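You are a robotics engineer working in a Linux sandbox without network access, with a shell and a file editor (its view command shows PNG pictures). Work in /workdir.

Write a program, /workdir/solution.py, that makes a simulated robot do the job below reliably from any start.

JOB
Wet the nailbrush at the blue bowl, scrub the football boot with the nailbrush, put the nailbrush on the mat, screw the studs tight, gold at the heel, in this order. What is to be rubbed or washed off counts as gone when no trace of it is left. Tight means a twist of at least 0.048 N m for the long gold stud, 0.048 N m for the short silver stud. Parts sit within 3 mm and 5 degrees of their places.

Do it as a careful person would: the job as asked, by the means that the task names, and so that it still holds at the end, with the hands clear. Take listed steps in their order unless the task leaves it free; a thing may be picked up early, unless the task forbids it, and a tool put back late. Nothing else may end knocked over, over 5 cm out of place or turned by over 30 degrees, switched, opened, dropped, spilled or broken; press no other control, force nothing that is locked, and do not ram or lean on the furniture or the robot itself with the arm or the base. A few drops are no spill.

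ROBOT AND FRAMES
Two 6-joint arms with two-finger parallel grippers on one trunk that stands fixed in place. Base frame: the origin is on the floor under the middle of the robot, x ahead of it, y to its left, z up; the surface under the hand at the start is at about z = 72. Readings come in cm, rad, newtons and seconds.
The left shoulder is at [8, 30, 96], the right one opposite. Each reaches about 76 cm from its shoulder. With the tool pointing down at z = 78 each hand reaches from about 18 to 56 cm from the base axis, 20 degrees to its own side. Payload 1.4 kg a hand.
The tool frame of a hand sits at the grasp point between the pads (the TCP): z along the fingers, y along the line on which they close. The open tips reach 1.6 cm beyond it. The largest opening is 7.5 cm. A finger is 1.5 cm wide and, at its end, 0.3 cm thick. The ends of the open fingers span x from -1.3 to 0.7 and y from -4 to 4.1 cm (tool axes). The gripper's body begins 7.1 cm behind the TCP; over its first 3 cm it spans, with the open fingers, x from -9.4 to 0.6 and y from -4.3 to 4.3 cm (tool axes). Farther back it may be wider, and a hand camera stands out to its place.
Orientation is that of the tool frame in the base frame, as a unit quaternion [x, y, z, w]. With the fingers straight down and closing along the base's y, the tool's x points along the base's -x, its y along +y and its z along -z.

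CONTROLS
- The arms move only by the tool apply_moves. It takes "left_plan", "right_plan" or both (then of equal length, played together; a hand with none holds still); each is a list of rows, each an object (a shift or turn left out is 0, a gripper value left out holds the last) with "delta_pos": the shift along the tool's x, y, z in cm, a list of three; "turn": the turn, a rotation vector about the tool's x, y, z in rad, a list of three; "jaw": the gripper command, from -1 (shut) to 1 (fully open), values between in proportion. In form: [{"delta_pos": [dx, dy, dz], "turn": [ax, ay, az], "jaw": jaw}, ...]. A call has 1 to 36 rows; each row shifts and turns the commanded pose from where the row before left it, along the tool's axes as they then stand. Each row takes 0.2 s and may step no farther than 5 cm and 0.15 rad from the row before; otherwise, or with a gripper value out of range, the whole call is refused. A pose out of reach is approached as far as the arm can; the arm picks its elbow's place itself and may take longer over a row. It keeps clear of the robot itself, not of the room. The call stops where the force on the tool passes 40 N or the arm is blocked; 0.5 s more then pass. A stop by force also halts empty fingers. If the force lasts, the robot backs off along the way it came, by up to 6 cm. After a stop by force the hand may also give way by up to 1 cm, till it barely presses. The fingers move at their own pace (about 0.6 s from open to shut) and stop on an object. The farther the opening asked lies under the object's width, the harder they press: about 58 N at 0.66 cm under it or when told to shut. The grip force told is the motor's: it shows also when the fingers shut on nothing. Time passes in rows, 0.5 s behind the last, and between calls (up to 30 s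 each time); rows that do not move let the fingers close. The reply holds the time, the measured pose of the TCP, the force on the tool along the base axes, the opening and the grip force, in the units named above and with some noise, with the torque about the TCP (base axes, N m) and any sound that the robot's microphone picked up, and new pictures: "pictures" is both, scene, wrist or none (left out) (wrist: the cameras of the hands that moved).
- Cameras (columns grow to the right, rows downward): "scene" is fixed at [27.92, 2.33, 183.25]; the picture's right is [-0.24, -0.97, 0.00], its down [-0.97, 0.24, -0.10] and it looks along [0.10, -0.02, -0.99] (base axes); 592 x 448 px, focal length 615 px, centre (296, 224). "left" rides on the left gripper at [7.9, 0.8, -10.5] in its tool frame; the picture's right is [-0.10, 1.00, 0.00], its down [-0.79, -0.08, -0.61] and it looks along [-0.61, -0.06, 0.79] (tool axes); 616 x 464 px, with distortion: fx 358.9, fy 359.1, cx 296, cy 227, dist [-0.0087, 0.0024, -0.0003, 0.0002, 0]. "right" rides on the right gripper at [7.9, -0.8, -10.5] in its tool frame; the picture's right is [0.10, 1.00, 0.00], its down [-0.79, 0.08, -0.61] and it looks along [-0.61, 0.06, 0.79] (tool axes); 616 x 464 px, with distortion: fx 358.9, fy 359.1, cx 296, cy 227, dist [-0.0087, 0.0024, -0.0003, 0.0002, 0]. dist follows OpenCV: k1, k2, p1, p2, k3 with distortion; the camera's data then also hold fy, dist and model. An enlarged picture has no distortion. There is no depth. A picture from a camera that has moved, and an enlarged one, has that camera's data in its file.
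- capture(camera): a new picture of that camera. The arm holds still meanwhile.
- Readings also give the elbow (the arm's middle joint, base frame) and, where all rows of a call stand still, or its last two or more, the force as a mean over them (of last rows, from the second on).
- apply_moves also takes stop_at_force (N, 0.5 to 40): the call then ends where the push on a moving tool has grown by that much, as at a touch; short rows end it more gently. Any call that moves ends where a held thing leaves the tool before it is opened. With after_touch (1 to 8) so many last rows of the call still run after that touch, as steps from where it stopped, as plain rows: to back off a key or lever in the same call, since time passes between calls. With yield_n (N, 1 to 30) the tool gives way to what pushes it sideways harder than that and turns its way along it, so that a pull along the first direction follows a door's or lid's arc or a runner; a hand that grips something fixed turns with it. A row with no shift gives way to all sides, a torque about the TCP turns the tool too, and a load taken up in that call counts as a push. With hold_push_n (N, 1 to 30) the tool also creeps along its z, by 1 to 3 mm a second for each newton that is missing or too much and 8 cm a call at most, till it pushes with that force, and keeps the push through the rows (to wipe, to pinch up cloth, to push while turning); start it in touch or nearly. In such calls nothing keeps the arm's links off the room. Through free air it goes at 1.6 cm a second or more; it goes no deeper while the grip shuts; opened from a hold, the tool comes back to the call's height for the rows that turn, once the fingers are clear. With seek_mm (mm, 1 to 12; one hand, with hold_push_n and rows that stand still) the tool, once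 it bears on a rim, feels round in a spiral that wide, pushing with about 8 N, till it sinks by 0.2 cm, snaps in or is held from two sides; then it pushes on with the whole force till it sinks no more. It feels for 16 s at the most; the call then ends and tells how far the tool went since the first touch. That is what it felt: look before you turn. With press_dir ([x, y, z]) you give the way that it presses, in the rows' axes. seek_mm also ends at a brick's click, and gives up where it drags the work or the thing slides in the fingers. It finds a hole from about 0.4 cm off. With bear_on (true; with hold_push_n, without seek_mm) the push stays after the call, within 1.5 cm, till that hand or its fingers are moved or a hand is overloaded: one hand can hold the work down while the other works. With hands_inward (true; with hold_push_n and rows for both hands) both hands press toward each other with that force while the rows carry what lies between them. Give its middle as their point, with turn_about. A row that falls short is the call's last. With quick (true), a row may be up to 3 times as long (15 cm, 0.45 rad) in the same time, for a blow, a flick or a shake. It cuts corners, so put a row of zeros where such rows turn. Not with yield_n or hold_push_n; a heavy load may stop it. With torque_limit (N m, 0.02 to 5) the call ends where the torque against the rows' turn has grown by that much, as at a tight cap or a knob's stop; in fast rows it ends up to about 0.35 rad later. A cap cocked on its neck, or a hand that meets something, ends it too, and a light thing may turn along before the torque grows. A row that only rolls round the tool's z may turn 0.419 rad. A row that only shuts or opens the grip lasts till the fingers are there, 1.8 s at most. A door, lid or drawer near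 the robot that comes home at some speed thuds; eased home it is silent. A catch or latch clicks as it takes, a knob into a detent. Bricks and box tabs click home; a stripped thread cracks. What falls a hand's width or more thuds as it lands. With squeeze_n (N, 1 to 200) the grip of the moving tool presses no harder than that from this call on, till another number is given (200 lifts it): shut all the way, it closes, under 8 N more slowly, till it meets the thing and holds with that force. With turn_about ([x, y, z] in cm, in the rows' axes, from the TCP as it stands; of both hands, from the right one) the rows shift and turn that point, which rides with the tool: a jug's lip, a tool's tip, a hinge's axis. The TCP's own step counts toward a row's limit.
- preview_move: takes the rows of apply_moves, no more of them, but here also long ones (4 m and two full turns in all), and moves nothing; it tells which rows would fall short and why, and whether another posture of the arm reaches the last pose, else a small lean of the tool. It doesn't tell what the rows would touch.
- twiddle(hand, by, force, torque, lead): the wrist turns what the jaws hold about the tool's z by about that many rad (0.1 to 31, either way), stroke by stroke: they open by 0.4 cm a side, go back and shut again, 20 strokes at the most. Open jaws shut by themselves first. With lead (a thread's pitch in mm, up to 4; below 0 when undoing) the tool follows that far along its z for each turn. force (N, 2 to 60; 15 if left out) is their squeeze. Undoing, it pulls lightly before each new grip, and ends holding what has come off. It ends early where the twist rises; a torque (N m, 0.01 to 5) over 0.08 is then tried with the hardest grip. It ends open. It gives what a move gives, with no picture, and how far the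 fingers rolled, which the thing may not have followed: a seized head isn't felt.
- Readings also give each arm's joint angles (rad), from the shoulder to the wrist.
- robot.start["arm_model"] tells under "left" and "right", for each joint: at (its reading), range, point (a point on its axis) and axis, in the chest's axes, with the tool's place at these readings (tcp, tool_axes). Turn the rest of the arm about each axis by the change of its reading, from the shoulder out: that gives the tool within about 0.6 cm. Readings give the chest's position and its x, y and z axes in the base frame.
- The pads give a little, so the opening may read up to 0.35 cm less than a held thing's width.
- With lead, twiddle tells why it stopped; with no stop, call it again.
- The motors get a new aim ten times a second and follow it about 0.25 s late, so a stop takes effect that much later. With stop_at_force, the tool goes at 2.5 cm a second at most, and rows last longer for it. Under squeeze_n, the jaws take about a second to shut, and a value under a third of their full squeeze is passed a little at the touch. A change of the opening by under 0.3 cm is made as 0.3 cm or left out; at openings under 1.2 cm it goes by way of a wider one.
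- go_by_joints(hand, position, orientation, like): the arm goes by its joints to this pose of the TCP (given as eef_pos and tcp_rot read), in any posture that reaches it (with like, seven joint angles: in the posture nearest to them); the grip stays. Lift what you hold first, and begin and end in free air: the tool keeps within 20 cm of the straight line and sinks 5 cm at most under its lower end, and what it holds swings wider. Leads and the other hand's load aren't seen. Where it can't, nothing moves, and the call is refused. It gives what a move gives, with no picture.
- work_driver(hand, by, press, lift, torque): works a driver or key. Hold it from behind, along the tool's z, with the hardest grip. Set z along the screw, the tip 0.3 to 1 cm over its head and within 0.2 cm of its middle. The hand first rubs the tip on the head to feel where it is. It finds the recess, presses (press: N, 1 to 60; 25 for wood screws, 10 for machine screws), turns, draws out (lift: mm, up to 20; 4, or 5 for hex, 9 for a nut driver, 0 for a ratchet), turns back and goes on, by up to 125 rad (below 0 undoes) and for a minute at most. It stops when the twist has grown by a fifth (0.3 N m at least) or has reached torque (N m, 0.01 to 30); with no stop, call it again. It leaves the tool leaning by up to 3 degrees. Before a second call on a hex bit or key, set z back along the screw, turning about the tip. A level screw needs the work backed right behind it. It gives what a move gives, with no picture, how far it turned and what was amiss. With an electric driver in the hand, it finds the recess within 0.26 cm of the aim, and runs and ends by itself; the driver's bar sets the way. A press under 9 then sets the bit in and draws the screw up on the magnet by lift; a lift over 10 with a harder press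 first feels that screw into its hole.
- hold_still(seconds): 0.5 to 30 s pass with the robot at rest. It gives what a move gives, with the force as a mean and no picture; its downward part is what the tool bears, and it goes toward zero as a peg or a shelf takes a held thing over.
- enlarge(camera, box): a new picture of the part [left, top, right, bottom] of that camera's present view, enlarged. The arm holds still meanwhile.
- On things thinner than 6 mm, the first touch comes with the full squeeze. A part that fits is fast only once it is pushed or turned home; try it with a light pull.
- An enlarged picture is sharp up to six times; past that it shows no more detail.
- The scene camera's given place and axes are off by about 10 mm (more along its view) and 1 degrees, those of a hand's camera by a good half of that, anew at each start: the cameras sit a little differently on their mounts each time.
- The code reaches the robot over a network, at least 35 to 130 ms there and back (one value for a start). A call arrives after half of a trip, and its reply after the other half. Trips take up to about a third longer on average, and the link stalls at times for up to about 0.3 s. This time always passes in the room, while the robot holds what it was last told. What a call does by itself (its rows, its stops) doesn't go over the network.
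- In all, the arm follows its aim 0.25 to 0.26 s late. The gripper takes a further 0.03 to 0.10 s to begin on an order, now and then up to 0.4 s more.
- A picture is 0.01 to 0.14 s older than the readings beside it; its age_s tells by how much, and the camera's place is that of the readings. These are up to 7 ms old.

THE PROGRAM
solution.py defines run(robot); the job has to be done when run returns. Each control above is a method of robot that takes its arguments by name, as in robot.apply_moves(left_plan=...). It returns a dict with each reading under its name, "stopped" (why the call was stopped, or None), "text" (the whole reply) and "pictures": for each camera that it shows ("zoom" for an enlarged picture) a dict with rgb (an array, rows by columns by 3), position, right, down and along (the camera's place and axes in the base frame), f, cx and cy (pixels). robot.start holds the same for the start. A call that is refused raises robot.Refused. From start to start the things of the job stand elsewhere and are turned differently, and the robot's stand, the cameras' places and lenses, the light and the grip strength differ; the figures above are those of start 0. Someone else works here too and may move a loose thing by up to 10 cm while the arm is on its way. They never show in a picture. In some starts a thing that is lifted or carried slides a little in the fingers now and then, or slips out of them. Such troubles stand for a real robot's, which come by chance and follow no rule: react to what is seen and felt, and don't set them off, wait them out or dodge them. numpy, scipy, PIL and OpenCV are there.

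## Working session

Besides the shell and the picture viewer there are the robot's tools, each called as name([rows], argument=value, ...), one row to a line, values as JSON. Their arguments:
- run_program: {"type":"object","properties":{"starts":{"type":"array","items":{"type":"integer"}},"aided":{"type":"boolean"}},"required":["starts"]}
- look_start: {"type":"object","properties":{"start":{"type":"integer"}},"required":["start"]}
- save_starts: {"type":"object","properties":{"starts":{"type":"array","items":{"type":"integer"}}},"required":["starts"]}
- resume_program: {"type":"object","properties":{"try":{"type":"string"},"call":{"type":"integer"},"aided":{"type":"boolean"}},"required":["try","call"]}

Start 0 reads:
clock: 0.0
left_eef_pos: [39.77, 30.36, 88.38]
left_tcp_rot: [0.005, 1.0, 0.006, 0.004]
left_contact_force: [0.1, 0.5, -0.2]
left_moment: [0.02, -0.03, -0.01]
left_opening: 7.51
left_grip_force: 0.0
left_joint angles: [-0.002, 0.464, 0.0, 1.635, 1.035, 1.583, -0.012]
left_elbow: [19.8, 30.0, 119.59]
right_eef_pos: [39.74, -30.47, 88.36]
right_tcp_rot: [-0.001, 1.0, -0.006, 0.003]
right_contact_force: [0.0, 0.2, 0.1]
right_moment: [0.0, 0.01, 0.02]
right_opening: 7.51
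right_grip_force: 0.0
right_joint angles: [-0.007, 0.466, 0.0, 1.634, 1.037, 1.583, -0.009]
right_elbow: [19.8, -30.09, 119.6]
chest position: [-0.01, 0.0, 96.01]
chest axes: [[1.0, 0.0, 0.0], [0.0, 1.0, 0.0], [0.0, 0.0, 1.0]]
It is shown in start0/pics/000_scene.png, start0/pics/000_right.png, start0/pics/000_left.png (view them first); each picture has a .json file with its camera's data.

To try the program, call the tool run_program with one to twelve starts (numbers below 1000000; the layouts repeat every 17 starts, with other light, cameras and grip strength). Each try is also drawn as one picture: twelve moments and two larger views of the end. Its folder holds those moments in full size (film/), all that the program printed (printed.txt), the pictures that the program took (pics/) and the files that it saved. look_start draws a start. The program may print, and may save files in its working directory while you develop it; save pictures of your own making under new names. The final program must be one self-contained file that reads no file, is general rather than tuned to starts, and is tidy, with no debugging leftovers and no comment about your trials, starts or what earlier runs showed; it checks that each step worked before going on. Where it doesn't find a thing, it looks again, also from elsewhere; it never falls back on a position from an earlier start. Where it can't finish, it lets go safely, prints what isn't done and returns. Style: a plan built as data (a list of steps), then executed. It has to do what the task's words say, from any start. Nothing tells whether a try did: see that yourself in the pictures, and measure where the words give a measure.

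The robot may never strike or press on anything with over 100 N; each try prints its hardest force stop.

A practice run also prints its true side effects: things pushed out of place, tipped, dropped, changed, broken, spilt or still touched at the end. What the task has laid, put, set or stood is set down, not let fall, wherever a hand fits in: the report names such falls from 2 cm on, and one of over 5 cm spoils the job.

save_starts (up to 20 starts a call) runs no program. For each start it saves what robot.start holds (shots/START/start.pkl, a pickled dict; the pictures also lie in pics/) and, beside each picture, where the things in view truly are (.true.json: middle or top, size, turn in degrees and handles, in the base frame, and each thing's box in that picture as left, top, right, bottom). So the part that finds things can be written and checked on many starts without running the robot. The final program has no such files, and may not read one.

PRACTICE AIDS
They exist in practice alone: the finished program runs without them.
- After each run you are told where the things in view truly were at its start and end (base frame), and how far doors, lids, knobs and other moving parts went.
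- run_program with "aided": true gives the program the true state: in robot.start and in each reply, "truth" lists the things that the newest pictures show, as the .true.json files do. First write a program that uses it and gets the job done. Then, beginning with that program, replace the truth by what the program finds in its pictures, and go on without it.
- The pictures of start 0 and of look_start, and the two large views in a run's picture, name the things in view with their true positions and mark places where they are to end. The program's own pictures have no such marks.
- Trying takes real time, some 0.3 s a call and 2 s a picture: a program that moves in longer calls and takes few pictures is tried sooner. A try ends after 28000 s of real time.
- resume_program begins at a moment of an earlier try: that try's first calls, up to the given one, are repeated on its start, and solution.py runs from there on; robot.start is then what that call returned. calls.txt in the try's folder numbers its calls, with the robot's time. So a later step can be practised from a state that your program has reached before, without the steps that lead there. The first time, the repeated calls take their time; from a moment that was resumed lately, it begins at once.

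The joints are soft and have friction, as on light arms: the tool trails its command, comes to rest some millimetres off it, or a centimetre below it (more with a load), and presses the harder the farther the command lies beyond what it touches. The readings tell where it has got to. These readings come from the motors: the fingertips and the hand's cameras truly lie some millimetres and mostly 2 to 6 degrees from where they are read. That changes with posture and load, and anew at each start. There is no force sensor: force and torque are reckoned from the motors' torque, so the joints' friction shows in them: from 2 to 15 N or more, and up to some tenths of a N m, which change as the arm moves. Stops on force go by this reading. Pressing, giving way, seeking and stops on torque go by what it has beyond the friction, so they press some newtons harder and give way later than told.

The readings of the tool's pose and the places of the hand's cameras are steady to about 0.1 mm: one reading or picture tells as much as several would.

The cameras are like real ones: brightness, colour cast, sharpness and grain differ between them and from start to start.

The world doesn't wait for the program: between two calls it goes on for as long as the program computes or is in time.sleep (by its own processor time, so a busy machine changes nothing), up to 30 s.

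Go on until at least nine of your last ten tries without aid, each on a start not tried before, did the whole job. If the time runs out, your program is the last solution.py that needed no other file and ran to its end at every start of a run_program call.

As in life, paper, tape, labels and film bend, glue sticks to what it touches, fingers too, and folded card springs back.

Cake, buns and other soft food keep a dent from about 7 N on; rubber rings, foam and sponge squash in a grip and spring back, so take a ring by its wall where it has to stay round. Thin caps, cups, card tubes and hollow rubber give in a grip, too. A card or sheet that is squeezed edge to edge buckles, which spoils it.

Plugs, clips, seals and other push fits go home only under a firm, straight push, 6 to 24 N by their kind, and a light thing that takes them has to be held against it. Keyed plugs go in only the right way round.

```bash
cd /workdir && ls -laR . | head -50 && for f in start0/pics/*.json; do echo $f; cat $f; echo; done; nproc; free -g; python3 -c "import cv2, scipy, numpy; print(cv2.__version__, scipy.__version__, numpy.__version__)"; python3 --version; pip list 2>/dev/null
```

```text
.:
total 16
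drwxr-xr-x  4 agent agent 4096 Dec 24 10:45 .
drwxr-xr-x 22 root  root  4096 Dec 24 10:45 ..
drwxr-xr-x  2 agent agent 4096 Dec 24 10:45 pics
drwxr-xr-x  3 agent agent 4096 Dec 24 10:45 start0

./pics:
total 8
drwxr-xr-x 2 agent agent 4096 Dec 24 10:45 .
drwxr-xr-x 4 agent agent 4096 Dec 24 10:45 ..

./start0:
total 12
drwxr-xr-x 3 agent agent 4096 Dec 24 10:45 .
drwxr-xr-x 4 agent agent 4096 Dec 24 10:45 ..
drwxr-xr-x 2 agent agent 4096 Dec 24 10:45 pics

./start0/pics:
total 1100
drwxr-xr-x 2 agent agent   4096 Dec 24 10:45 .
drwxr-xr-x 3 agent agent   4096 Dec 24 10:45 ..
-rw-r--r-- 1 agent agent    274 Jan  1  1970 000_left.json
-rw-r--r-- 1 agent agent 360415 Jan  1  1970 000_left.png
-rw-r--r-- 1 agent agent    274 Jan  1  1970 000_right.json
-rw-r--r-- 1 agent agent 340906 Jan  1  1970 000_right.png
-rw-r--r-- 1 agent agent    192 Jan  1  1970 000_scene.json
-rw-r--r-- 1 agent agent 400977 Jan  1  1970 000_scene.png
start0/pics/000_left.json
{"position": [31.71, 31.05, 98.86], "right": [0.1076, 0.994, 0.0138], "down": [0.7832, -0.0934, 0.6148], "along": [0.6124, -0.0553, -0.7886], "f": 358.9, "cx": 296.0, "cy": 227.0, "fy": 359.1, "dist": [-0.0087, 0.0024, -0.0003, 0.0002, 0], "model": "radial", "age_s": 0.089}
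start0/pics/000_right.json
{"position": [31.76, -31.04, 98.79], "right": [-0.0997, 0.9949, -0.0124], "down": [0.784, 0.0862, 0.6146], "along": [0.6126, 0.0515, -0.7887], "f": 358.9, "cx": 296.0, "cy": 227.0, "fy": 359.1, "dist": [-0.0087, 0.0024, -0.0003, 0.0002, 0], "model": "radial", "age_s": 0.09}
start0/pics/000_scene.json
{"position": [27.92, 2.33, 183.25], "right": [-0.2382, -0.9712, 0.0], "down": [-0.9661, 0.2369, -0.103], "along": [0.1, -0.0245, -0.9947], "f": 615.4, "cx": 296.0, "cy": 224.0, "age_s": 0.099}
2
               total        used        free      shared  buff/cache   available
Mem:               3           0           3           0           0           3
Swap:              0           0           0
4.12.0 1.16.1 2.3.5
Python 3.13.15
```

View /workdir/start0/pics/000_scene.png

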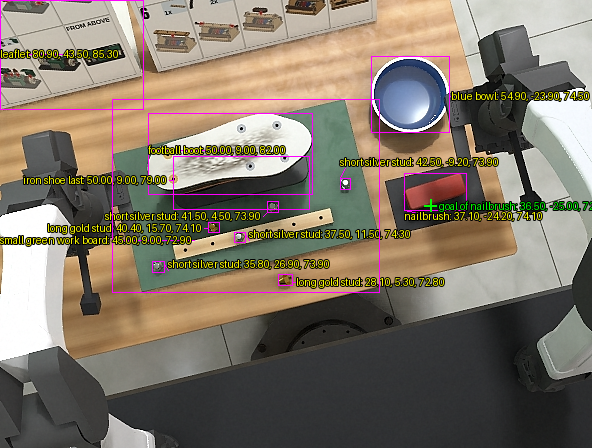

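View /workdir/start0/pics/000_right.png

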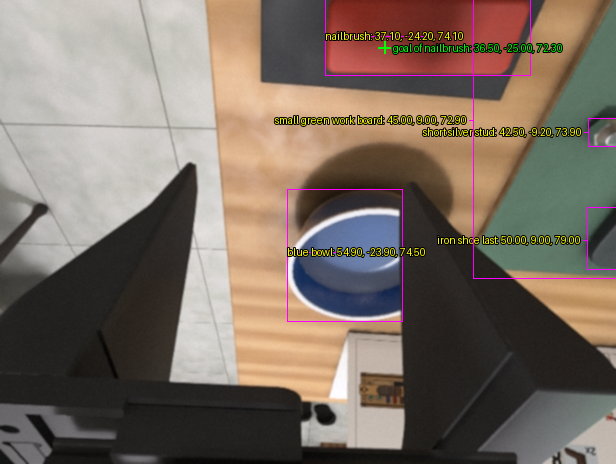

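View /workdir/start0/pics/000_left.png

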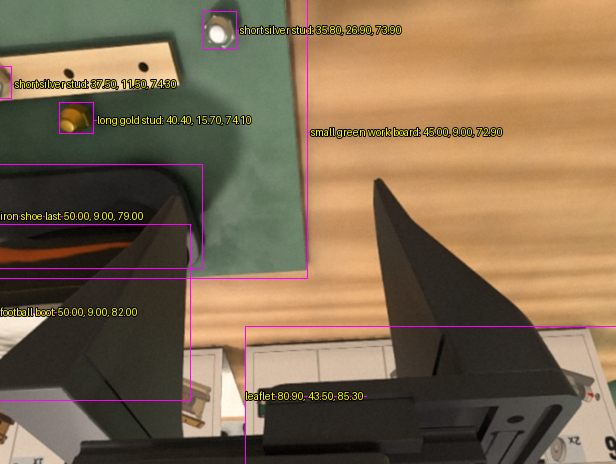

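save_starts(starts=[0,1,2,3,4,5,6,7,8,9,10,11,12,13,14,15,16])

```text
shots/0: start.pkl, pics/000_scene.true.json, pics/000_right.true.json, pics/000_left.true.json
shots/1: start.pkl, pics/000_scene.true.json, pics/000_right.true.json, pics/000_left.true.json
shots/2: start.pkl, pics/000_scene.true.json, pics/000_right.true.json, pics/000_left.true.json
shots/3: start.pkl, pics/000_scene.true.json, pics/000_right.true.json, pics/000_left.true.json
shots/4: start.pkl, pics/000_scene.true.json, pics/000_right.true.json, pics/000_left.true.json
shots/5: start.pkl, pics/000_scene.true.json, pics/000_right.true.json, pics/000_left.true.json
shots/6: start.pkl, pics/000_scene.true.json, pics/000_right.true.json, pics/000_left.true.json
shots/7: start.pkl, pics/000_scene.true.json, pics/000_right.true.json, pics/000_left.true.json
shots/8: start.pkl, pics/000_scene.true.json, pics/000_right.true.json, pics/000_left.true.json
shots/9: start.pkl, pics/000_scene.true.json, pics/000_right.true.json, pics/000_left.true.json
shots/10: start.pkl, pics/000_scene.true.json, pics/000_right.true.json, pics/000_left.true.json
shots/11: start.pkl, pics/000_scene.true.json, pics/000_right.true.json, pics/000_left.true.json
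shots/12: start.pkl, pics/000_scene.true.json, pics/000_right.true.json, pics/000_left.true.json
shots/13: start.pkl, pics/000_scene.true.json, pics/000_right.true.json, pics/000_left.true.json
shots/14: start.pkl, pics/000_scene.true.json, pics/000_right.true.json, pics/000_left.true.json
shots/15: start.pkl, pics/000_scene.true.json, pics/000_right.true.json, pics/000_left.true.json
shots/16: start.pkl, pics/000_scene.true.json, pics/000_right.true.json, pics/000_left.true.json
```

```bash
cd /workdir && ls -R shots/0 && cat shots/0/pics/000_scene.true.json && python3 -c "
import pickle
d=pickle.load(open('shots/0/start.pkl','rb'))
for k,v in d.items():
    if k=='pictures':
        for c,p in v.items():
            print(c,{kk:(vv if kk!='rgb' else vv.shape) for kk,vv in p.items()})
    else: print(k,repr(v))
"
```

```text
shots/0:
pics
start.pkl

shots/0/pics:
000_left.json
000_left.png
000_left.true.json
000_right.json
000_right.png
000_right.true.json
000_scene.json
000_scene.png
000_scene.true.json
{"time_s": 0.0, "things": [{"name": "nailbrush", "centre": [37.1, -24.2, 74.1], "size": [10.5, 3.8, 3.7], "yaw": 94.0, "tilt": 0, "foot_top_z": [72.3, 76.0], "box": [404, 173, 466, 210]}, {"name": "blue bowl", "centre": [54.9, -23.9, 74.5], "size": [13.2, 12.9, 5.0], "yaw": -18.0, "tilt": 0, "foot_top_z": [72.0, 77.0], "box": [371, 56, 449, 132]}, {"name": "football boot", "centre": [50.0, 9.0, 82.0], "size": [27.0, 10.3, 8.9], "yaw": -90.0, "tilt": 0, "foot_top_z": [77.5, 86.4], "box": [148, 113, 312, 194]}, {"name": "mat", "top": [36.5, -25.0, 72.3], "size": [17.0, 10.0], "yaw": -90.0}, {"name": "long gold stud", "centre": [40.4, 15.7, 74.1], "size": [2.0, 1.7, 2.4], "yaw": -122.0, "tilt": 0, "foot_top_z": [72.9, 75.3], "box": [208, 222, 219, 232]}, {"name": "long gold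 stud", "centre": [28.1, 5.3, 72.8], "size": [2.0, 1.7, 2.4], "yaw": 9.0, "tilt": 90, "foot_top_z": [72.0, 73.7], "box": [278, 274, 292, 285]}, {"name": "short silver stud", "centre": [35.8, 26.9, 73.9], "size": [2.0, 1.7, 2.0], "yaw": 66.0, "tilt": 0, "foot_top_z": [72.9, 74.9], "box": [152, 261, 164, 272]}, {"name": "short silver stud", "centre": [37.5, 11.5, 74.3], "size": [2.0, 1.7, 2.0], "yaw": -39.0, "tilt": 0, "foot_top_z": [73.3, 75.3], "box": [234, 232, 245, 242]}, {"name": "short silver stud", "centre": [41.5, 4.5, 73.9], "size": [2.0, 1.7, 2.0], "yaw": 89.0, "tilt": 0, "foot_top_z": [72.9, 74.9], "box": [267, 201, 278, 212]}, {"name": "short silver stud", "centre": [42.5, -9.2, 73.9], "size": [2.0, 1.7, 2.0], "yaw": 153.0, "tilt": 0, "foot_top_z": [72.9, 74.9], "box": [340, 178, 350, 189]}, {"name": "iron shoe last", "centre": [50.0, 9.0, 79.0], "size": [25.0, 11.0, 12.2], "yaw": -90.0, "tilt": 0, "foot_top_z": [72.9, 85.1], "box": [173, 156, 309, 209]}, {"name": "small green work board", "centre": [45.0, 9.0, 72.9], "size": [44.0, 26.0, 1.8], "yaw": -90.0, "tilt": 0, "foot_top_z": [72.0, 73.8], "box": [112, 99, 379, 292]}, {"name": "leaflet", "centre": [80.9, 43.5, 85.3], "size": [42.0, 19.3, 26.5], "yaw": -90.0, "tilt": 0, "foot_top_z": [72.0, 98.5], "box": [0, 0, 143, 109]}]}stopped None
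text 'clock: 0.0\nleft_eef_pos: [39.77, 30.36, 88.38]\nleft_tcp_rot: [0.005, 1.0, 0.006, 0.004]\nleft_contact_force: [0.1, 0.5, -0.2]\nleft_moment: [0.02, -0.03, -0.01]\nleft_opening: 7.51\nleft_grip_force: 0.0\nleft_joint angles: [-0.002, 0.464, 0.0, 1.635, 1.035, 1.583, -0.012]\nleft_elbow: [19.8, 30.0, 119.59]\nright_eef_pos: [39.74, -30.47, 88.36]\nright_tcp_rot: [-0.001, 1.0, -0.006, 0.003]\nright_contact_force: [0.0, 0.2, 0.1]\nright_moment: [0.0, 0.01, 0.02]\nright_opening: 7.51\nright_grip_force: 0.0\nright_joint angles: [-0.007, 0.466, 0.0, 1.634, 1.037, 1.583, -0.009]\nright_elbow: [19.8, -30.09, 119.6]\nchest position: [-0.01, 0.0, 96.01]\nchest axes: [[1.0, 0.0, 0.0], [0.0, 1.0, 0.0], [0.0, 0.0, 1.0]]'
clock 0.0
left_eef_pos [39.77, 30.36, 88.38]
left_tcp_rot [0.005, 1.0, 0.006, 0.004]
left_contact_force [0.1, 0.5, -0.2]
left_moment [0.02, -0.03, -0.01]
left_opening 7.51
left_grip_force 0.0
left_joint angles [-0.002, 0.464, 0.0, 1.635, 1.035, 1.583, -0.012]
left_elbow [19.8, 30.0, 119.59]
right_eef_pos [39.74, -30.47, 88.36]
right_tcp_rot [-0.001, 1.0, -0.006, 0.003]
right_contact_force [0.0, 0.2, 0.1]
right_moment [0.0, 0.01, 0.02]
right_opening 7.51
right_grip_force 0.0
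right_joint angles [-0.007, 0.466, 0.0, 1.634, 1.037, 1.583, -0.009]
right_elbow [19.8, -30.09, 119.6]
chest position [-0.01, 0.0, 96.01]
chest axes [[1.0, 0.0, 0.0], [0.0, 1.0, 0.0], [0.0, 0.0, 1.0]]
scene {'position': array([ 27.92,   2.33, 183.25]), 'right': array([-0.2382, -0.9712,  0.    ]), 'down': array([-0.9661,  0.2369, -0.103 ]), 'along': array([ 0.1   , -0.0245, -0.9947]), 'f': 615.4, 'cx': 296.0, 'cy': 224.0, 'age_s': 0.099, 'rgb': (448, 592, 3)}
right {'position': array([ 31.76, -31.04,  98.79]), 'right': array([-0.0997,  0.9949, -0.0124]), 'down': array([0.784 , 0.0862, 0.6146]), 'along': array([ 0.6126,  0.0515, -0.7887]), 'f': 358.9, 'cx': 296.0, 'cy': 227.0, 'fy': 359.1, 'dist': array([-0.0087,  0.0024, -0.0003,  0.0002,  0.    ]), 'model': 'radial', 'age_s': 0.09, 'rgb': (464, 616, 3)}
left {'position': array([31.71, 31.05, 98.86]), 'right': array([0.1076, 0.994 , 0.0138]), 'down': array([ 0.7832, -0.0934,  0.6148]), 'along': array([ 0.6124, -0.0553, -0.7886]), 'f': 358.9, 'cx': 296.0, 'cy': 227.0, 'fy': 359.1, 'dist': array([-0.0087,  0.0024, -0.0003,  0.0002,  0.    ]), 'model': 'radial', 'age_s': 0.089, 'rgb': (464, 616, 3)}
arm_model {'left': {'at': [-0.00244, 0.46443, 0.0, 1.63485, 1.03568, 1.58336, -0.01239], 'range': [[-2.58309, 3.01942], [-1.53589, 2.05949], [0.0, 0.0], [0.03491, 3.05433], [-1.53589, 1.53589], [0.03491, 3.10669], [-2.05949, 2.05949]], 'point': [[6.0, 30.0, -4.09], [8.0, 30.0, 0.0], [8.0, 30.0, 0.0], [19.83, 30.03, 23.6], [44.01, 30.09, 16.43], [48.01, 30.1, 9.05], [44.08, 30.14, 5.5]], 'axis': [[0.0, 0.0, -1.0], [-0.0024, 1.0, 0.0], [0.0, 0.0, 0.0], [-0.0024, 1.0, 0.0], [-0.0024, 1.0, 0.0], [1.0, 0.0024, 0.0065], [-0.0065, -0.0126, 0.9999]], 'slides': [False, False, False, False, False, False, False], 'tcp': [39.76, 30.35, -7.63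], 'tool_axes': [[-0.9999, 0.0099, -0.0063], [0.0098, 0.9999, 0.0127], [0.0065, 0.0126, -0.9999]]}, 'right': {'at': [-0.00628, 0.46513, 0.0, 1.6345, 1.03603, 1.58354, -0.00873], 'range': [[-2.58309, 3.01942], [-1.53589, 2.05949], [0.0, 0.0], [0.03491, 3.05433], [-1.53589, 1.53589], [0.03491, 3.10669], [-2.05949, 2.05949]], 'point': [[6.0, -30.0, -4.09], [8.0, -30.01, 0.0], [8.0, -30.01, 0.0], [19.84, -30.08, 23.59], [44.02, -30.23, 16.41], [48.02, -30.26, 9.04], [44.09, -30.28, 5.48]], 'axis': [[0.0, 0.0, 1.0], [0.0062, 1.0, 0.0], [0.0, 0.0, 0.0], [0.0062, 1.0, 0.0], [0.0062, 1.0, 0.0], [-1.0, 0.0062, -0.0059], [0.0058, -0.0128, -0.9999]], 'slides': [False, False, False, False, False, False, False], 'tcp': [39.76, -30.46, -7.64], 'tool_axes': [[-1.0, -0.0026, -0.0058], [-0.0025, 0.9999, -0.0128], [0.0058, -0.0128, -0.9999]]}}
```

```bash
cd /workdir && mkdir -p v && python3 -c "
import pickle, numpy as np, cv2
ims=[]
for s in range(17):
    d=pickle.load(open(f'shots/{s}/start.pkl','rb'))
    im=d['pictures']['scene']['rgb'][:,:,::-1].copy()
    cv2.putText(im,str(s),(5,30),0,1,(0,0,255),2)
    ims.append(im)
ims.append(ims[0]*0)
for k in range(3):
    g=ims[k*6:k*6+6]
    cv2.imwrite(f'v/sheet{k}.png',np.vstack([np.hstack(g[:3]),np.hstack(g[3:])]))
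"
```

```text
(no output)
```

View /workdir/v/sheet0.png

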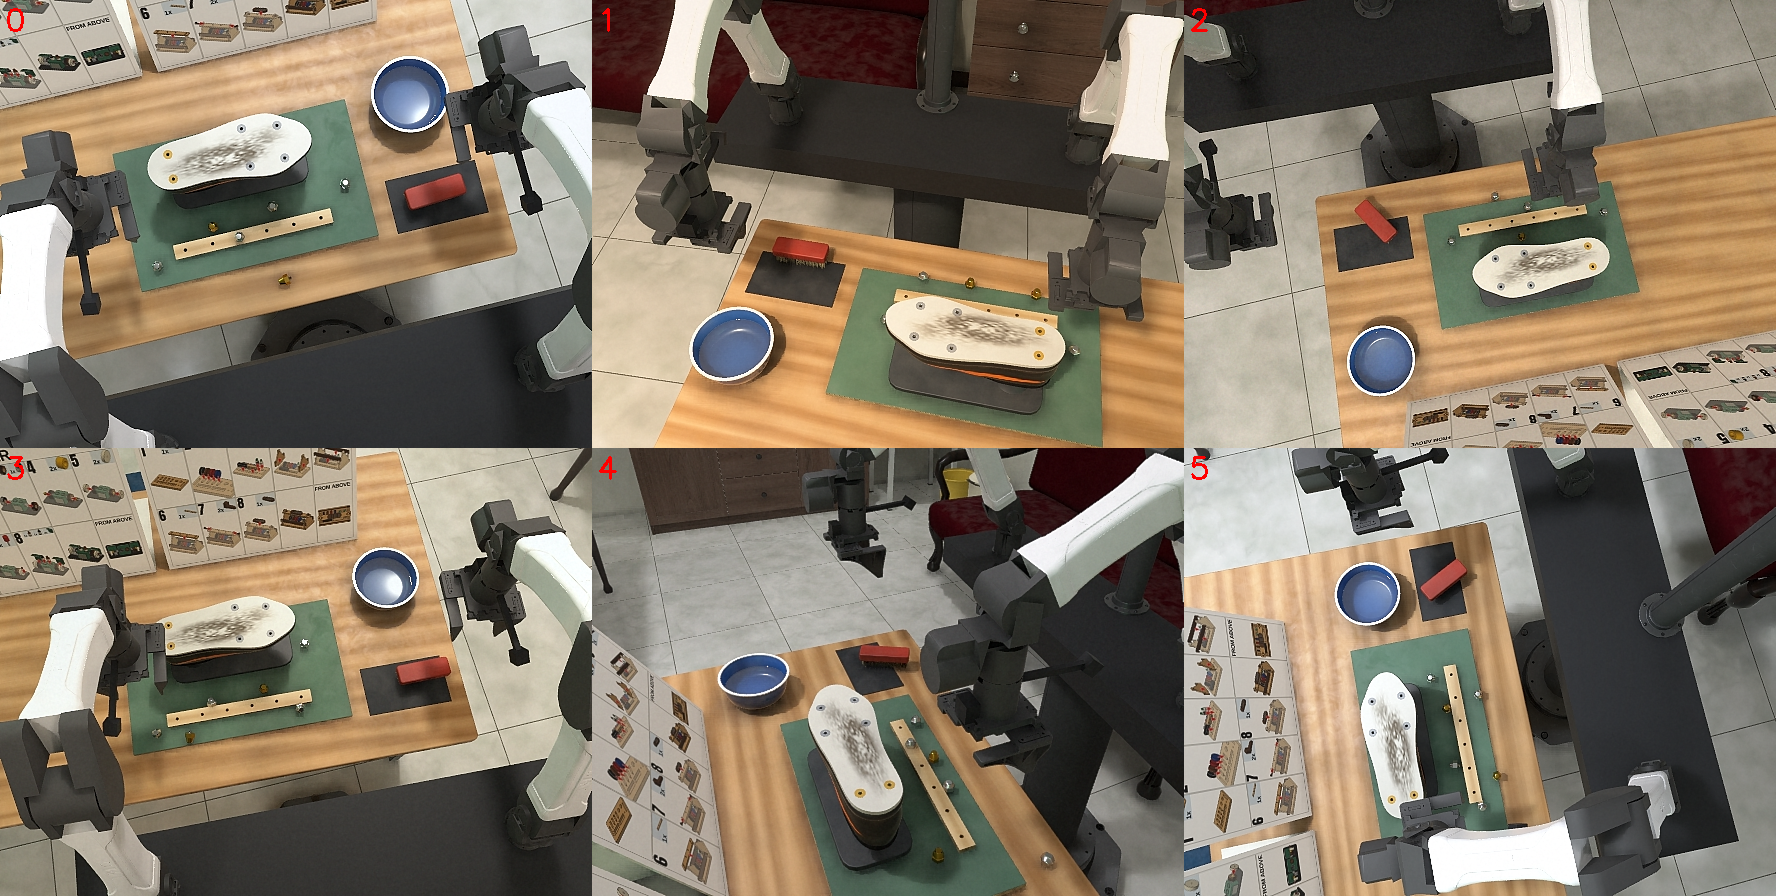

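View /workdir/v/sheet1.png

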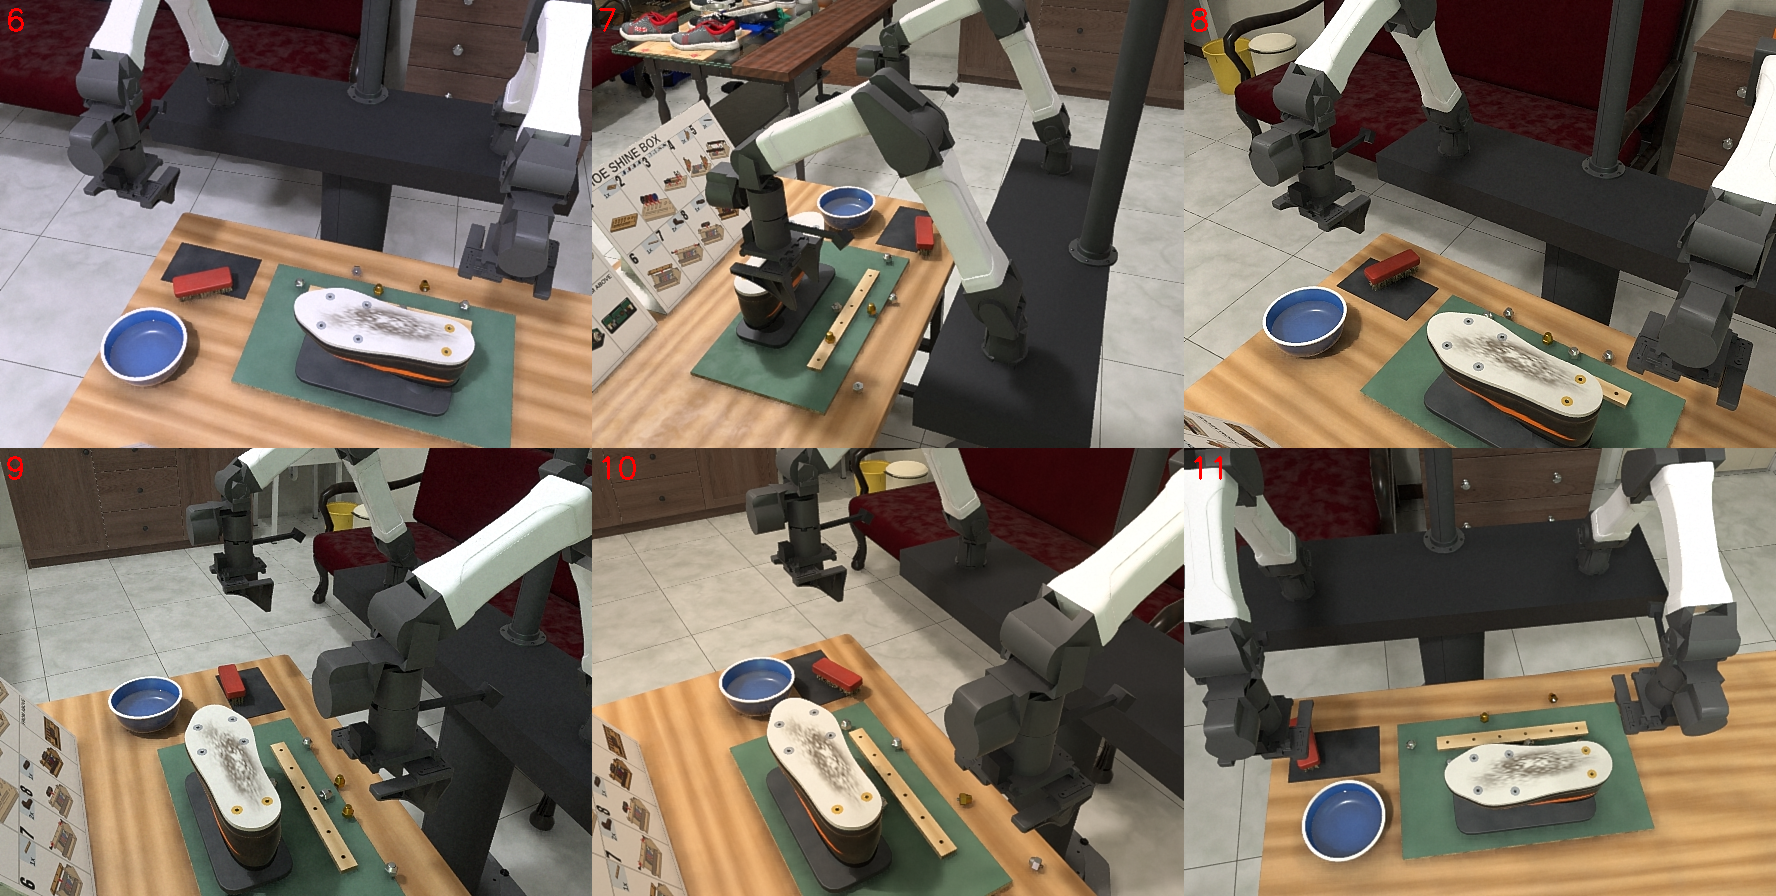

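View /workdir/v/sheet2.png

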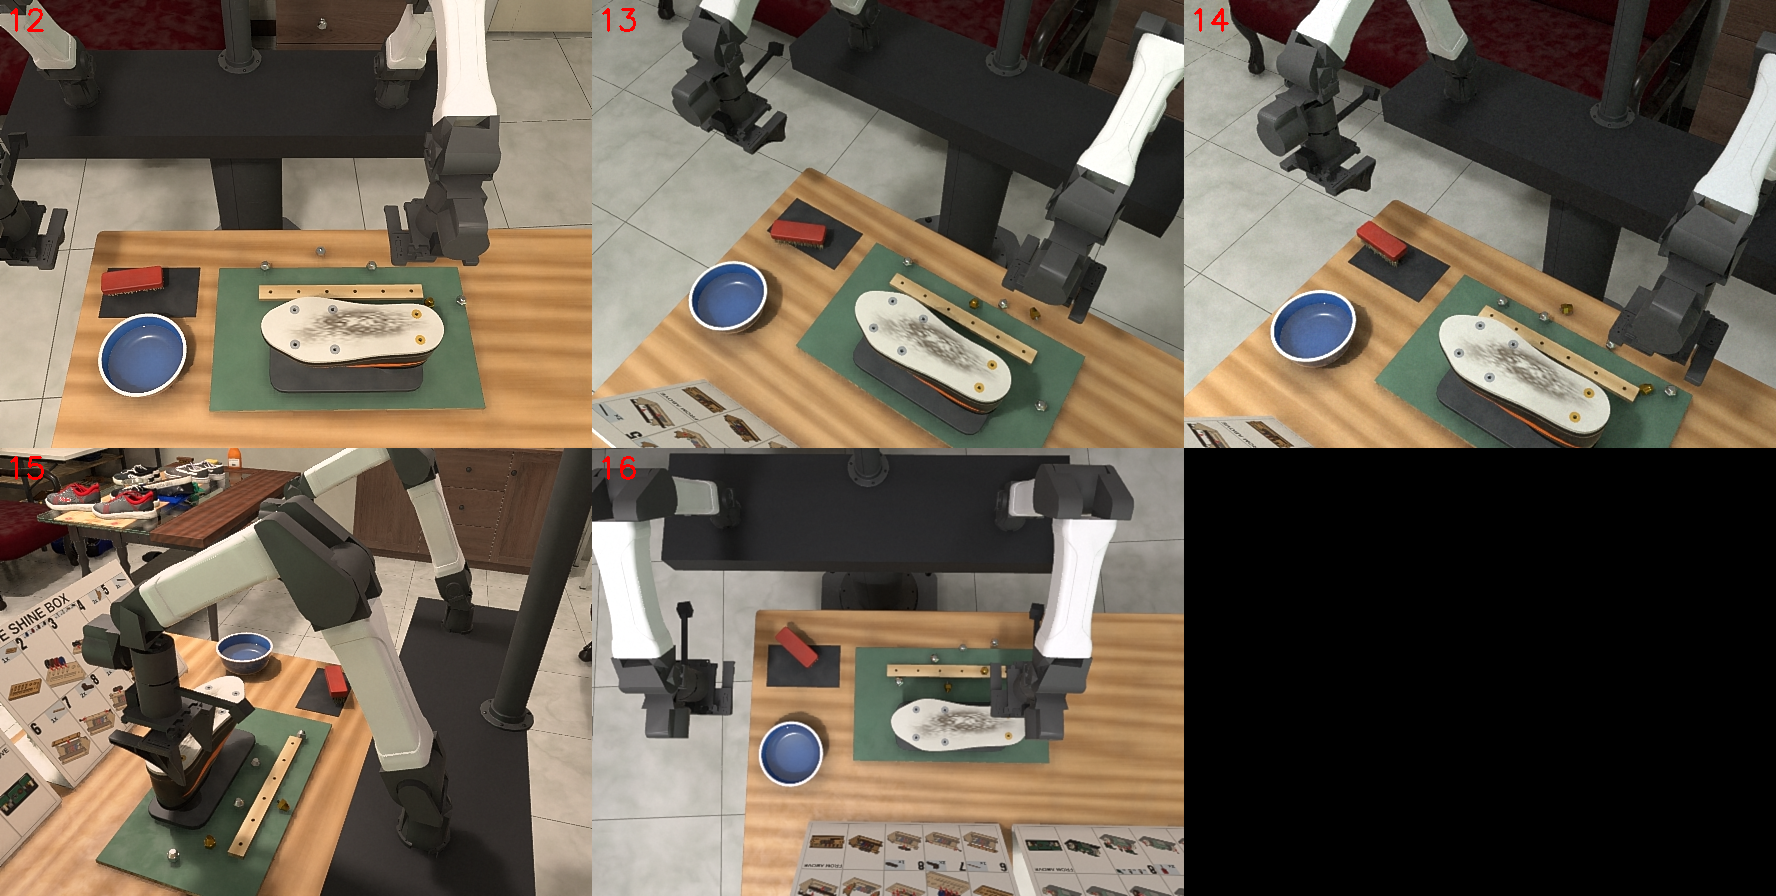

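```bash
cd /workdir && python3 -c "
import json,pickle
for s in range(17):
    d=json.load(open(f'shots/{s}/pics/000_scene.true.json'))
    p=pickle.load(open(f'shots/{s}/start.pkl','rb'))
    print('--',s,p['left_eef_pos'],p['right_eef_pos'],p['chest position'],p['pictures']['scene']['position'],p['pictures']['scene']['f'])
    print('  '+'; '.join(f\"{t['name'].split()[-1] if 'stud' not in t['name'] else t['name'].split()[1]} {t.get('centre',t.get('top'))} y{t['yaw']:.0f}\"+(f\" t{t['tilt']}\" if t.get('tilt') else '') for t in d['things'] if t['name'] not in ('iron shoe last','leaflet')))
"
```

```text
-- 0 [39.77, 30.36, 88.38] [39.74, -30.47, 88.36] [-0.01, 0.0, 96.01] [ 27.92   2.33 183.25] 615.4
  nailbrush [37.1, -24.2, 74.1] y94; bowl [54.9, -23.9, 74.5] y-18; boot [50.0, 9.0, 82.0] y-90; mat [36.5, -25.0, 72.3] y-90; gold [40.4, 15.7, 74.1] y-122; gold [28.1, 5.3, 72.8] y9 t90; silver [35.8, 26.9, 73.9] y66; silver [37.5, 11.5, 74.3] y-39; silver [41.5, 4.5, 73.9] y89; silver [42.5, -9.2, 73.9] y153; board [45.0, 9.0, 72.9] y-90
-- 1 [39.74, 29.59, 88.32] [39.75, -30.04, 88.39] [0.01, 0.01, 96.02] [ 96.13  11.84 162.76] 588.6
  nailbrush [31.9, -20.1, 74.1] y90; bowl [54.4, -24.8, 74.5] y-122; boot [50.0, 14.0, 82.0] y-90; mat [36.5, -20.0, 72.3] y-90; gold [32.5, 24.6, 74.1] y-175; gold [32.5, 12.6, 74.1] y-98; silver [42.7, 31.4, 73.9] y116; silver [40.4, 21.9, 73.9] y146; silver [32.6, 3.8, 73.9] y123; silver [43.1, -1.1, 73.9] y108; board [45.0, 14.0, 72.9] y-90
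-- 2 [39.71, 29.98, 88.41] [39.73, -29.76, 88.44] [0.01, -0.02, 95.99] [ 71.55   9.4  180.76] 486.1
  nailbrush [42.3, -8.2, 74.1] y34; bowl [71.9, -10.8, 74.5] y80; boot [60.0, 24.0, 82.0] y-90; mat [46.5, -10.0, 72.3] y-90; gold [42.9, 33.0, 74.1] y57; gold [51.4, 22.9, 74.1] y-152; silver [49.2, 42.2, 73.9] y137; silver [44.8, 25.6, 73.9] y-148; silver [40.8, 18.9, 73.0] y118; silver [49.6, 7.4, 73.9] y40; board [55.0, 24.0, 72.9] y-90
-- 3 [39.76, 29.95, 88.38] [39.74, -30.43, 88.39] [0.01, -0.01, 96.01] [ 11.19   6.26 179.12] 534.0
  nailbrush [38.0, -23.5, 74.1] y91; bowl [58.7, -20.3, 74.5] y-5; boot [50.0, 14.0, 82.0] y-90; mat [36.5, -20.0, 72.3] y-90; gold [33.5, 24.5, 73.8] y-76 t109; gold [40.5, 8.6, 74.1] y-23; silver [35.3, 30.7, 73.9] y-113; silver [39.5, 19.3, 73.9] y62 t37; silver [35.4, 2.2, 73.8] y48 t41; silver [48.4, -1.2, 73.9] y-46; board [45.0, 14.0, 72.9] y-90
-- 4 [39.74, 29.64, 88.38] [39.84, -30.36, 88.41] [0.0, -0.01, 96.0] [ 76.    74.11 143.51] 537.8
  nailbrush [42.9, -14.5, 74.1] y-25; bowl [70.3, -14.5, 74.5] y-104; boot [60.0, 19.0, 82.0] y-90; mat [46.5, -15.0, 72.3] y-90; gold [52.2, 33.4, 74.1] y-178; gold [44.9, 15.6, 74.1] y124; silver [37.1, 38.7, 72.8] y124 t90; silver [45.2, 22.2, 73.9] y110; silver [47.5, 11.5, 74.3] y-22; silver [44.2, 5.9, 73.9] y123; board [55.0, 19.0, 72.9] y-90
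-- 5 [39.76, 30.35, 88.39] [39.7, -30.34, 88.41] [-0.01, 0.0, 96.0] [ 35.06  17.4  178.9 ] 493.0
  nailbrush [35.1, -18.9, 74.1] y28; bowl [51.5, -18.5, 74.5] y93; boot [50.0, 14.0, 82.0] y-90; mat [36.5, -20.0, 72.3] y-90; gold [32.2, 24.1, 74.1] y-54; gold [39.8, 8.4, 74.1] y130; silver [36.3, 29.4, 73.9] y139 t37; silver [40.3, 20.3, 73.7] y79 t90; silver [32.7, 6.8, 73.9] y-57; silver [41.9, 1.4, 73.9] y-159; board [45.0, 14.0, 72.9] y-90
-- 6 [39.72, 30.39, 88.4] [39.68, -30.29, 88.38] [0.0, 0.01, 96.0] [105.44  16.12 158.74] 588.9
  nailbrush [46.8, -19.3, 74.1] y119 t5; bowl [62.5, -22.9, 74.5] y-143; boot [55.0, 14.0, 82.0] y-90; mat [41.5, -20.0, 72.3] y-90; gold [35.0, 19.6, 72.8] y99 t90; gold [39.0, 11.7, 74.1] y87; silver [38.3, 27.0, 73.9] y23; silver [42.5, 16.5, 74.3] y-39; silver [34.8, 6.8, 72.9] y-121 t120; silver [41.4, -2.5, 73.9] y-140; board [50.0, 14.0, 72.9] y-90
-- 7 [39.79, 30.06, 88.4] [39.67, -30.17, 88.48] [0.01, -0.01, 95.99] [ -1.44  99.81 156.13] 615.4
  nailbrush [31.2, -10.4, 74.1] y-70 t6; bowl [51.6, -13.8, 74.5] y90; boot [50.0, 19.0, 82.0] y-90; mat [36.5, -15.0, 72.3] y-90; gold [37.5, 26.5, 74.5] y-90; gold [33.4, 16.3, 74.1] y-130; silver [28.8, 34.4, 73.0] y55 t180; silver [40.0, 18.0, 73.9] y82; silver [30.9, 10.9, 73.0] y-142; silver [36.2, -0.3, 73.9] y11; board [45.0, 19.0, 72.9] y-90
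-- 8 [39.72, 30.04, 88.43] [39.67, -30.27, 88.41] [-0.0, 0.0, 95.99] [ 97.85  34.22 148.51] 590.3
  nailbrush [33.8, -25.6, 74.1] y159; bowl [53.2, -28.6, 74.5] y167; boot [50.0, 9.0, 82.0] y-90; mat [36.5, -25.0, 72.3] y-90; gold [42.1, 14.1, 74.1] y-19; gold [33.4, 7.5, 74.1] y151; silver [30.5, 17.4, 73.0] y116; silver [33.7, 12.5, 73.9] y63; silver [30.8, -1.6, 73.0] y59; silver [34.4, -4.0, 73.9] y67; board [45.0, 9.0, 72.9] y-90
-- 9 [39.8, 29.95, 88.42] [39.72, -30.01, 88.42] [-0.0, 0.03, 96.01] [ 75.47  73.06 140.3 ] 560.9
  nailbrush [49.9, -21.1, 74.1] y-95; bowl [67.5, -19.1, 74.5] y-146; boot [60.0, 14.0, 82.0] y-90; mat [46.5, -20.0, 72.3] y-90; gold [43.1, 19.2, 74.1] y49; gold [40.9, 11.9, 73.2] y-125; silver [42.2, 31.0, 73.9] y104; silver [44.7, 14.3, 73.7] y96 t90; silver [52.0, 9.0, 73.9] y109; silver [42.4, 1.5, 73.9] y-145; board [55.0, 14.0, 72.9] y-90
-- 10 [39.71, 30.4, 88.44] [39.8, -30.42, 88.42] [-0.0, -0.0, 96.01] [ 81.1   63.98 143.18] 577.9
  nailbrush [44.0, -20.1, 74.1] y-69; bowl [58.6, -23.8, 74.5] y-49; boot [60.0, 9.0, 82.0] y-90; mat [46.5, -25.0, 72.3] y-90; gold [39.4, 16.0, 72.8] y-117 t90; gold [51.6, 4.3, 74.1] y-42; silver [37.4, 30.5, 72.8] y27 t90; silver [51.7, 11.3, 73.9] y140; silver [42.9, 1.0, 73.9] y-115; silver [48.3, -7.5, 73.9] y60; board [55.0, 9.0, 72.9] y-90
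-- 11 [39.81, 29.64, 88.42] [39.18, -29.91, 88.46] [-0.01, -0.01, 95.98] [ 82.53  -3.36 165.32] 531.8
  nailbrush [34.8, -30.1, 74.1] y14; bowl [51.3, -22.0, 74.5] y88; boot [50.0, 9.0, 82.0] y-90; mat [36.5, -25.0, 72.3] y-90; gold [29.7, 18.5, 72.9] y67 t109; gold [33.2, 4.1, 74.1] y-130; silver [40.9, 21.5, 73.9] y-79; silver [39.7, 11.8, 73.8] y56 t44; silver [42.0, -3.5, 73.9] y89; silver [37.3, -10.4, 73.9] y137; board [45.0, 9.0, 72.9] y-90
-- 12 [39.75, 30.04, 88.42] [39.7, -30.13, 88.47] [0.01, 0.0, 95.98] [ 90.53   8.97 164.86] 574.0
  nailbrush [40.7, -17.7, 74.1] y-82; bowl [55.0, -13.6, 74.5] y-66; boot [55.0, 19.0, 82.0] y-90; mat [41.5, -15.0, 72.3] y-90; gold [45.0, 34.3, 74.1] y-12; gold [45.7, 17.1, 74.1] y75; silver [44.5, 40.1, 73.9] y-133; silver [37.4, 24.9, 73.9] y-94; silver [33.7, 15.8, 73.0] y-149 t180; silver [37.3, 5.5, 73.9] y50; board [50.0, 19.0, 72.9] y-90
-- 13 [39.73, 30.41, 88.4] [39.86, -29.63, 88.41] [-0.01, 0.0, 96.01] [ 92.81  32.3  169.41] 581.6
  nailbrush [49.6, -16.2, 74.1] y115; bowl [68.0, -17.5, 74.5] y27; boot [60.0, 19.0, 82.0] y-90; mat [46.5, -15.0, 72.3] y-90; gold [39.4, 30.0, 72.8] y-42 t90; gold [44.1, 19.9, 74.1] y154; silver [54.6, 37.9, 73.9] y-127; silver [40.7, 24.3, 73.0] y68; silver [51.6, 14.4, 73.9] y113; silver [43.1, 5.0, 73.9] y136; board [55.0, 19.0, 72.9] y-90
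-- 14 [39.72, 29.57, 88.39] [39.79, -30.32, 88.42] [0.0, 0.01, 96.01] [ 93.26  32.62 162.98] 615.4
  nailbrush [40.6, -24.5, 74.1] y84; bowl [62.1, -21.0, 74.5] y-162; boot [55.0, 14.0, 82.0] y-90; mat [41.5, -20.0, 72.3] y-90; gold [40.8, 29.4, 74.0] y-104 t36; gold [33.5, 11.3, 72.8] y46 t90; silver [39.0, 32.7, 73.9] y-49; silver [35.8, 21.2, 73.0] y-46; silver [37.8, 9.3, 73.9] y-30; silver [39.1, 1.5, 73.9] y-9; board [50.0, 14.0, 72.9] y-90
-- 15 [39.71, 30.12, 88.43] [39.75, -30.36, 88.41] [-0.0, -0.0, 95.99] [  7.86  78.   140.88] 507.9
  nailbrush [29.7, -15.2, 74.1] y-66; bowl [54.0, -19.3, 74.5] y116; boot [45.0, 19.0, 82.0] y-90; mat [31.5, -15.0, 72.3] y-90; gold [37.1, 33.0, 74.1] y-173; gold [28.9, 21.8, 73.8] y-104 t109; silver [41.4, 36.9, 73.9] y136; silver [36.1, 24.2, 73.9] y-71; silver [37.1, 14.2, 73.9] y88; silver [31.6, 3.7, 73.9] y-28 t36; board [40.0, 19.0, 72.9] y-90
-- 16 [39.7, 30.11, 88.37] [39.75, -29.92, 88.44] [0.01, 0.02, 95.99] [ 53.37   5.79 180.23] 468.5
  nailbrush [32.6, -16.1, 74.1] y-132; bowl [56.5, -16.1, 74.5] y-14; boot [50.0, 19.0, 82.0] y-90; mat [36.5, -15.0, 72.3] y-90; gold [37.5, 26.5, 74.5] y-90; gold [41.2, 18.3, 73.8] y-117 t109; silver [30.5, 29.2, 73.0] y-74; silver [32.1, 21.7, 73.9] y23; silver [34.6, 15.2, 73.9] y133; silver [40.1, 7.1, 73.9] y-108; board [45.0, 19.0, 72.9] y-90
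```

```bash
cd /workdir && cat > solution.py <<'EOF'
import numpy as np, cv2
def run(robot):
    s = robot.start
    print(s.keys())
    print([m for m in dir(robot) if not m.startswith('_')])
    tr = s['truth']
    print(type(tr), tr)
    things = tr if isinstance(tr, list) else tr['things']
    for t in things:
        if 'stud' in t['name'] or 'brush' in t['name'] or 'boot' in t['name'] or 'bowl' in t['name']:
            print(t)
    for cam, box in [('left',[40,80,140,155]),('left',[170,0,270,75]),('scene',[240,255,330,322]),('scene',[140,100,320,235])]:
        r = robot.enlarge(camera=cam, box=box)
        print(r['text'])
        print({k:(v if k!='rgb' else v.shape) for k,v in r['pictures']['zoom'].items()})
EOF
```

```text
(no output)
```

run_program(starts=[0], aided=true)

```text
start 0: the program ran to its end; ended at 0 s after 4 calls; force stops 0; side effects: none; picture: runs/002_start0/film.png
truly, at the start (base frame, cm): nailbrush middle [37.1, -24.2, 74.1], turned 94.0 degrees; blue bowl middle [54.9, -23.9, 74.5], turned -18.0 degrees; football boot middle [50.0, 9.0, 82.0], turned -90.0 degrees; mat top [36.5, -25.0, 72.3], turned -90.0 degrees; long gold stud middle [40.4, 15.7, 74.1], turned -122.0 degrees; long gold stud middle [28.1, 5.3, 72.8], turned 9.0 degrees; short silver stud middle [35.8, 26.9, 73.9], turned 66.0 degrees; short silver stud middle [37.5, 11.5, 74.3], turned -39.0 degrees; short silver stud middle [41.5, 4.5, 73.9], turned 89.0 degrees; short silver stud middle [42.5, -9.2, 73.9], turned 153.0 degrees; iron shoe last middle [50.0, 9.0, 79.0], turned -90.0 degrees; small green work board middle [45.0, 9.0, 72.9], turned -90.0 degrees; leaflet middle [80.9, 43.5, 85.3], turned -90.0 degrees
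truly, at the end (base frame, cm): nailbrush middle [37.1, -24.2, 74.1], turned 94.0 degrees; blue bowl middle [54.9, -23.9, 74.5], turned -18.0 degrees; football boot middle [50.0, 9.0, 82.0], turned -90.0 degrees; mat top [36.5, -25.0, 72.3], turned -90.0 degrees; long gold stud middle [40.4, 15.7, 74.1], turned -122.0 degrees; long gold stud middle [28.1, 5.3, 72.8], turned 9.0 degrees; short silver stud middle [35.8, 26.9, 73.9], turned 66.0 degrees; short silver stud middle [37.5, 11.5, 74.3], turned -39.0 degrees; short silver stud middle [41.5, 4.5, 73.9], turned 89.0 degrees; short silver stud middle [42.5, -9.2, 73.9], turned 153.0 degrees; iron shoe last middle [50.0, 9.0, 79.0], turned -90.0 degrees; small green work board middle [45.0, 9.0, 72.9], turned -90.0 degrees; leaflet middle [80.9, 43.5, 85.3], turned -90.0 degrees
ize': [42.0, 19.3, 26.5], 'yaw': -90.0, 'tilt': 0, 'foot_top_z': [72.0, 98.5]}]
{'name': 'nailbrush', 'centre': [37.1, -24.2, 74.1], 'size': [10.5, 3.8, 3.7], 'yaw': 94.0, 'tilt': 0, 'foot_top_z': [72.3, 76.0]}
{'name': 'blue bowl', 'centre': [54.9, -23.9, 74.5], 'size': [13.2, 12.9, 5.0], 'yaw': -18.0, 'tilt': 0, 'foot_top_z': [72.0, 77.0]}
{'name': 'football boot', 'centre': [50.0, 9.0, 82.0], 'size': [27.0, 10.3, 8.9], 'yaw': -90.0, 'tilt': 0, 'foot_top_z': [77.5, 86.4]}
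{'name': 'long gold stud', 'centre': [40.4, 15.7, 74.1], 'size': [2.0, 1.7, 2.4], 'yaw': -122.0, 'tilt': 0, 'foot_top_z': [72.9, 75.3]}
{'name': 'long gold stud', 'centre': [28.1, 5.3, 72.8], 'size': [2.0, 1.7, 2.4], 'yaw': 9.0, 'tilt': 90, 'foot_top_z': [72.0, 73.7]}
{'name': 'short silver stud', 'centre': [35.8, 26.9, 73.9], 'size': [2.0, 1.7, 2.0], 'yaw': 66.0, 'tilt': 0, 'foot_top_z': [72.9, 74.9]}
{'name': 'short silver stud', 'centre': [37.5, 11.5, 74.3], 'size': [2.0, 1.7, 2.0], 'yaw': -39.0, 'tilt': 0, 'foot_top_z': [73.3, 75.3]}
{'name': 'short silver stud', 'centre': [41.5, 4.5, 73.9], 'size': [2.0, 1.7, 2.0], 'yaw': 89.0, 'tilt': 0, 'foot_top_z': [72.9, 74.9]}
{'name': 'short silver stud', 'centre': [42.5, -9.2, 73.9], 'size': [2.0, 1.7, 2.0], 'yaw': 153.0, 'tilt': 0, 'foot_top_z': [72.9, 74.9]}
6.10 times; it has an f, cx and cy of its own
{'position': array([31.71, 31.06, 98.86]), 'right': array([0.1073, 0.9941, 0.014 ]), 'down': array([ 0.7832, -0.0932,  0.6148]), 'along': array([ 0.6125, -0.055 , -0.7885]), 'f': 2189.6, 'cx': 1569.7, 'cy': 901.0, 'age_s': 0.102, 'rgb': (462, 616, 3)}
6.11 times; it has an f, cx and cy of its own
{'position': array([31.72, 31.06, 98.86]), 'right': array([0.1072, 0.9941, 0.0141]), 'down': array([ 0.7832, -0.0932,  0.6149]), 'along': array([ 0.6126, -0.0549, -0.7885]), 'f': 2194.5, 'cx': 774.3, 'cy': 1391.6, 'age_s': 0.102, 'rgb': (462, 616, 3)}
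6.58 times; it has an f, cx and cy of its own
{'position': array([ 27.92,   2.33, 183.25]), 'right': array([-0.2382, -0.9712,  0.    ]), 'down': array([-0.9661,  0.2369, -0.103 ]), 'along': array([ 0.1   , -0.0245, -0.9947]), 'f': 4048.2, 'cx': 368.4, 'cy': -200.3, 'age_s': 0.088, 'rgb': (448, 592, 3)}
3.29 times; it has an f, cx and cy of its own
{'position': array([ 27.92,   2.33, 183.25]), 'right': array([-0.2382, -0.9712,  0.    ]), 'down': array([-0.9661,  0.2369, -0.103 ]), 'along': array([ 0.1   , -0.0245, -0.9947]), 'f': 2024.1, 'cx': 513.1, 'cy': 409.8, 'age_s': 0.088, 'rgb': (448, 592, 3)}
```

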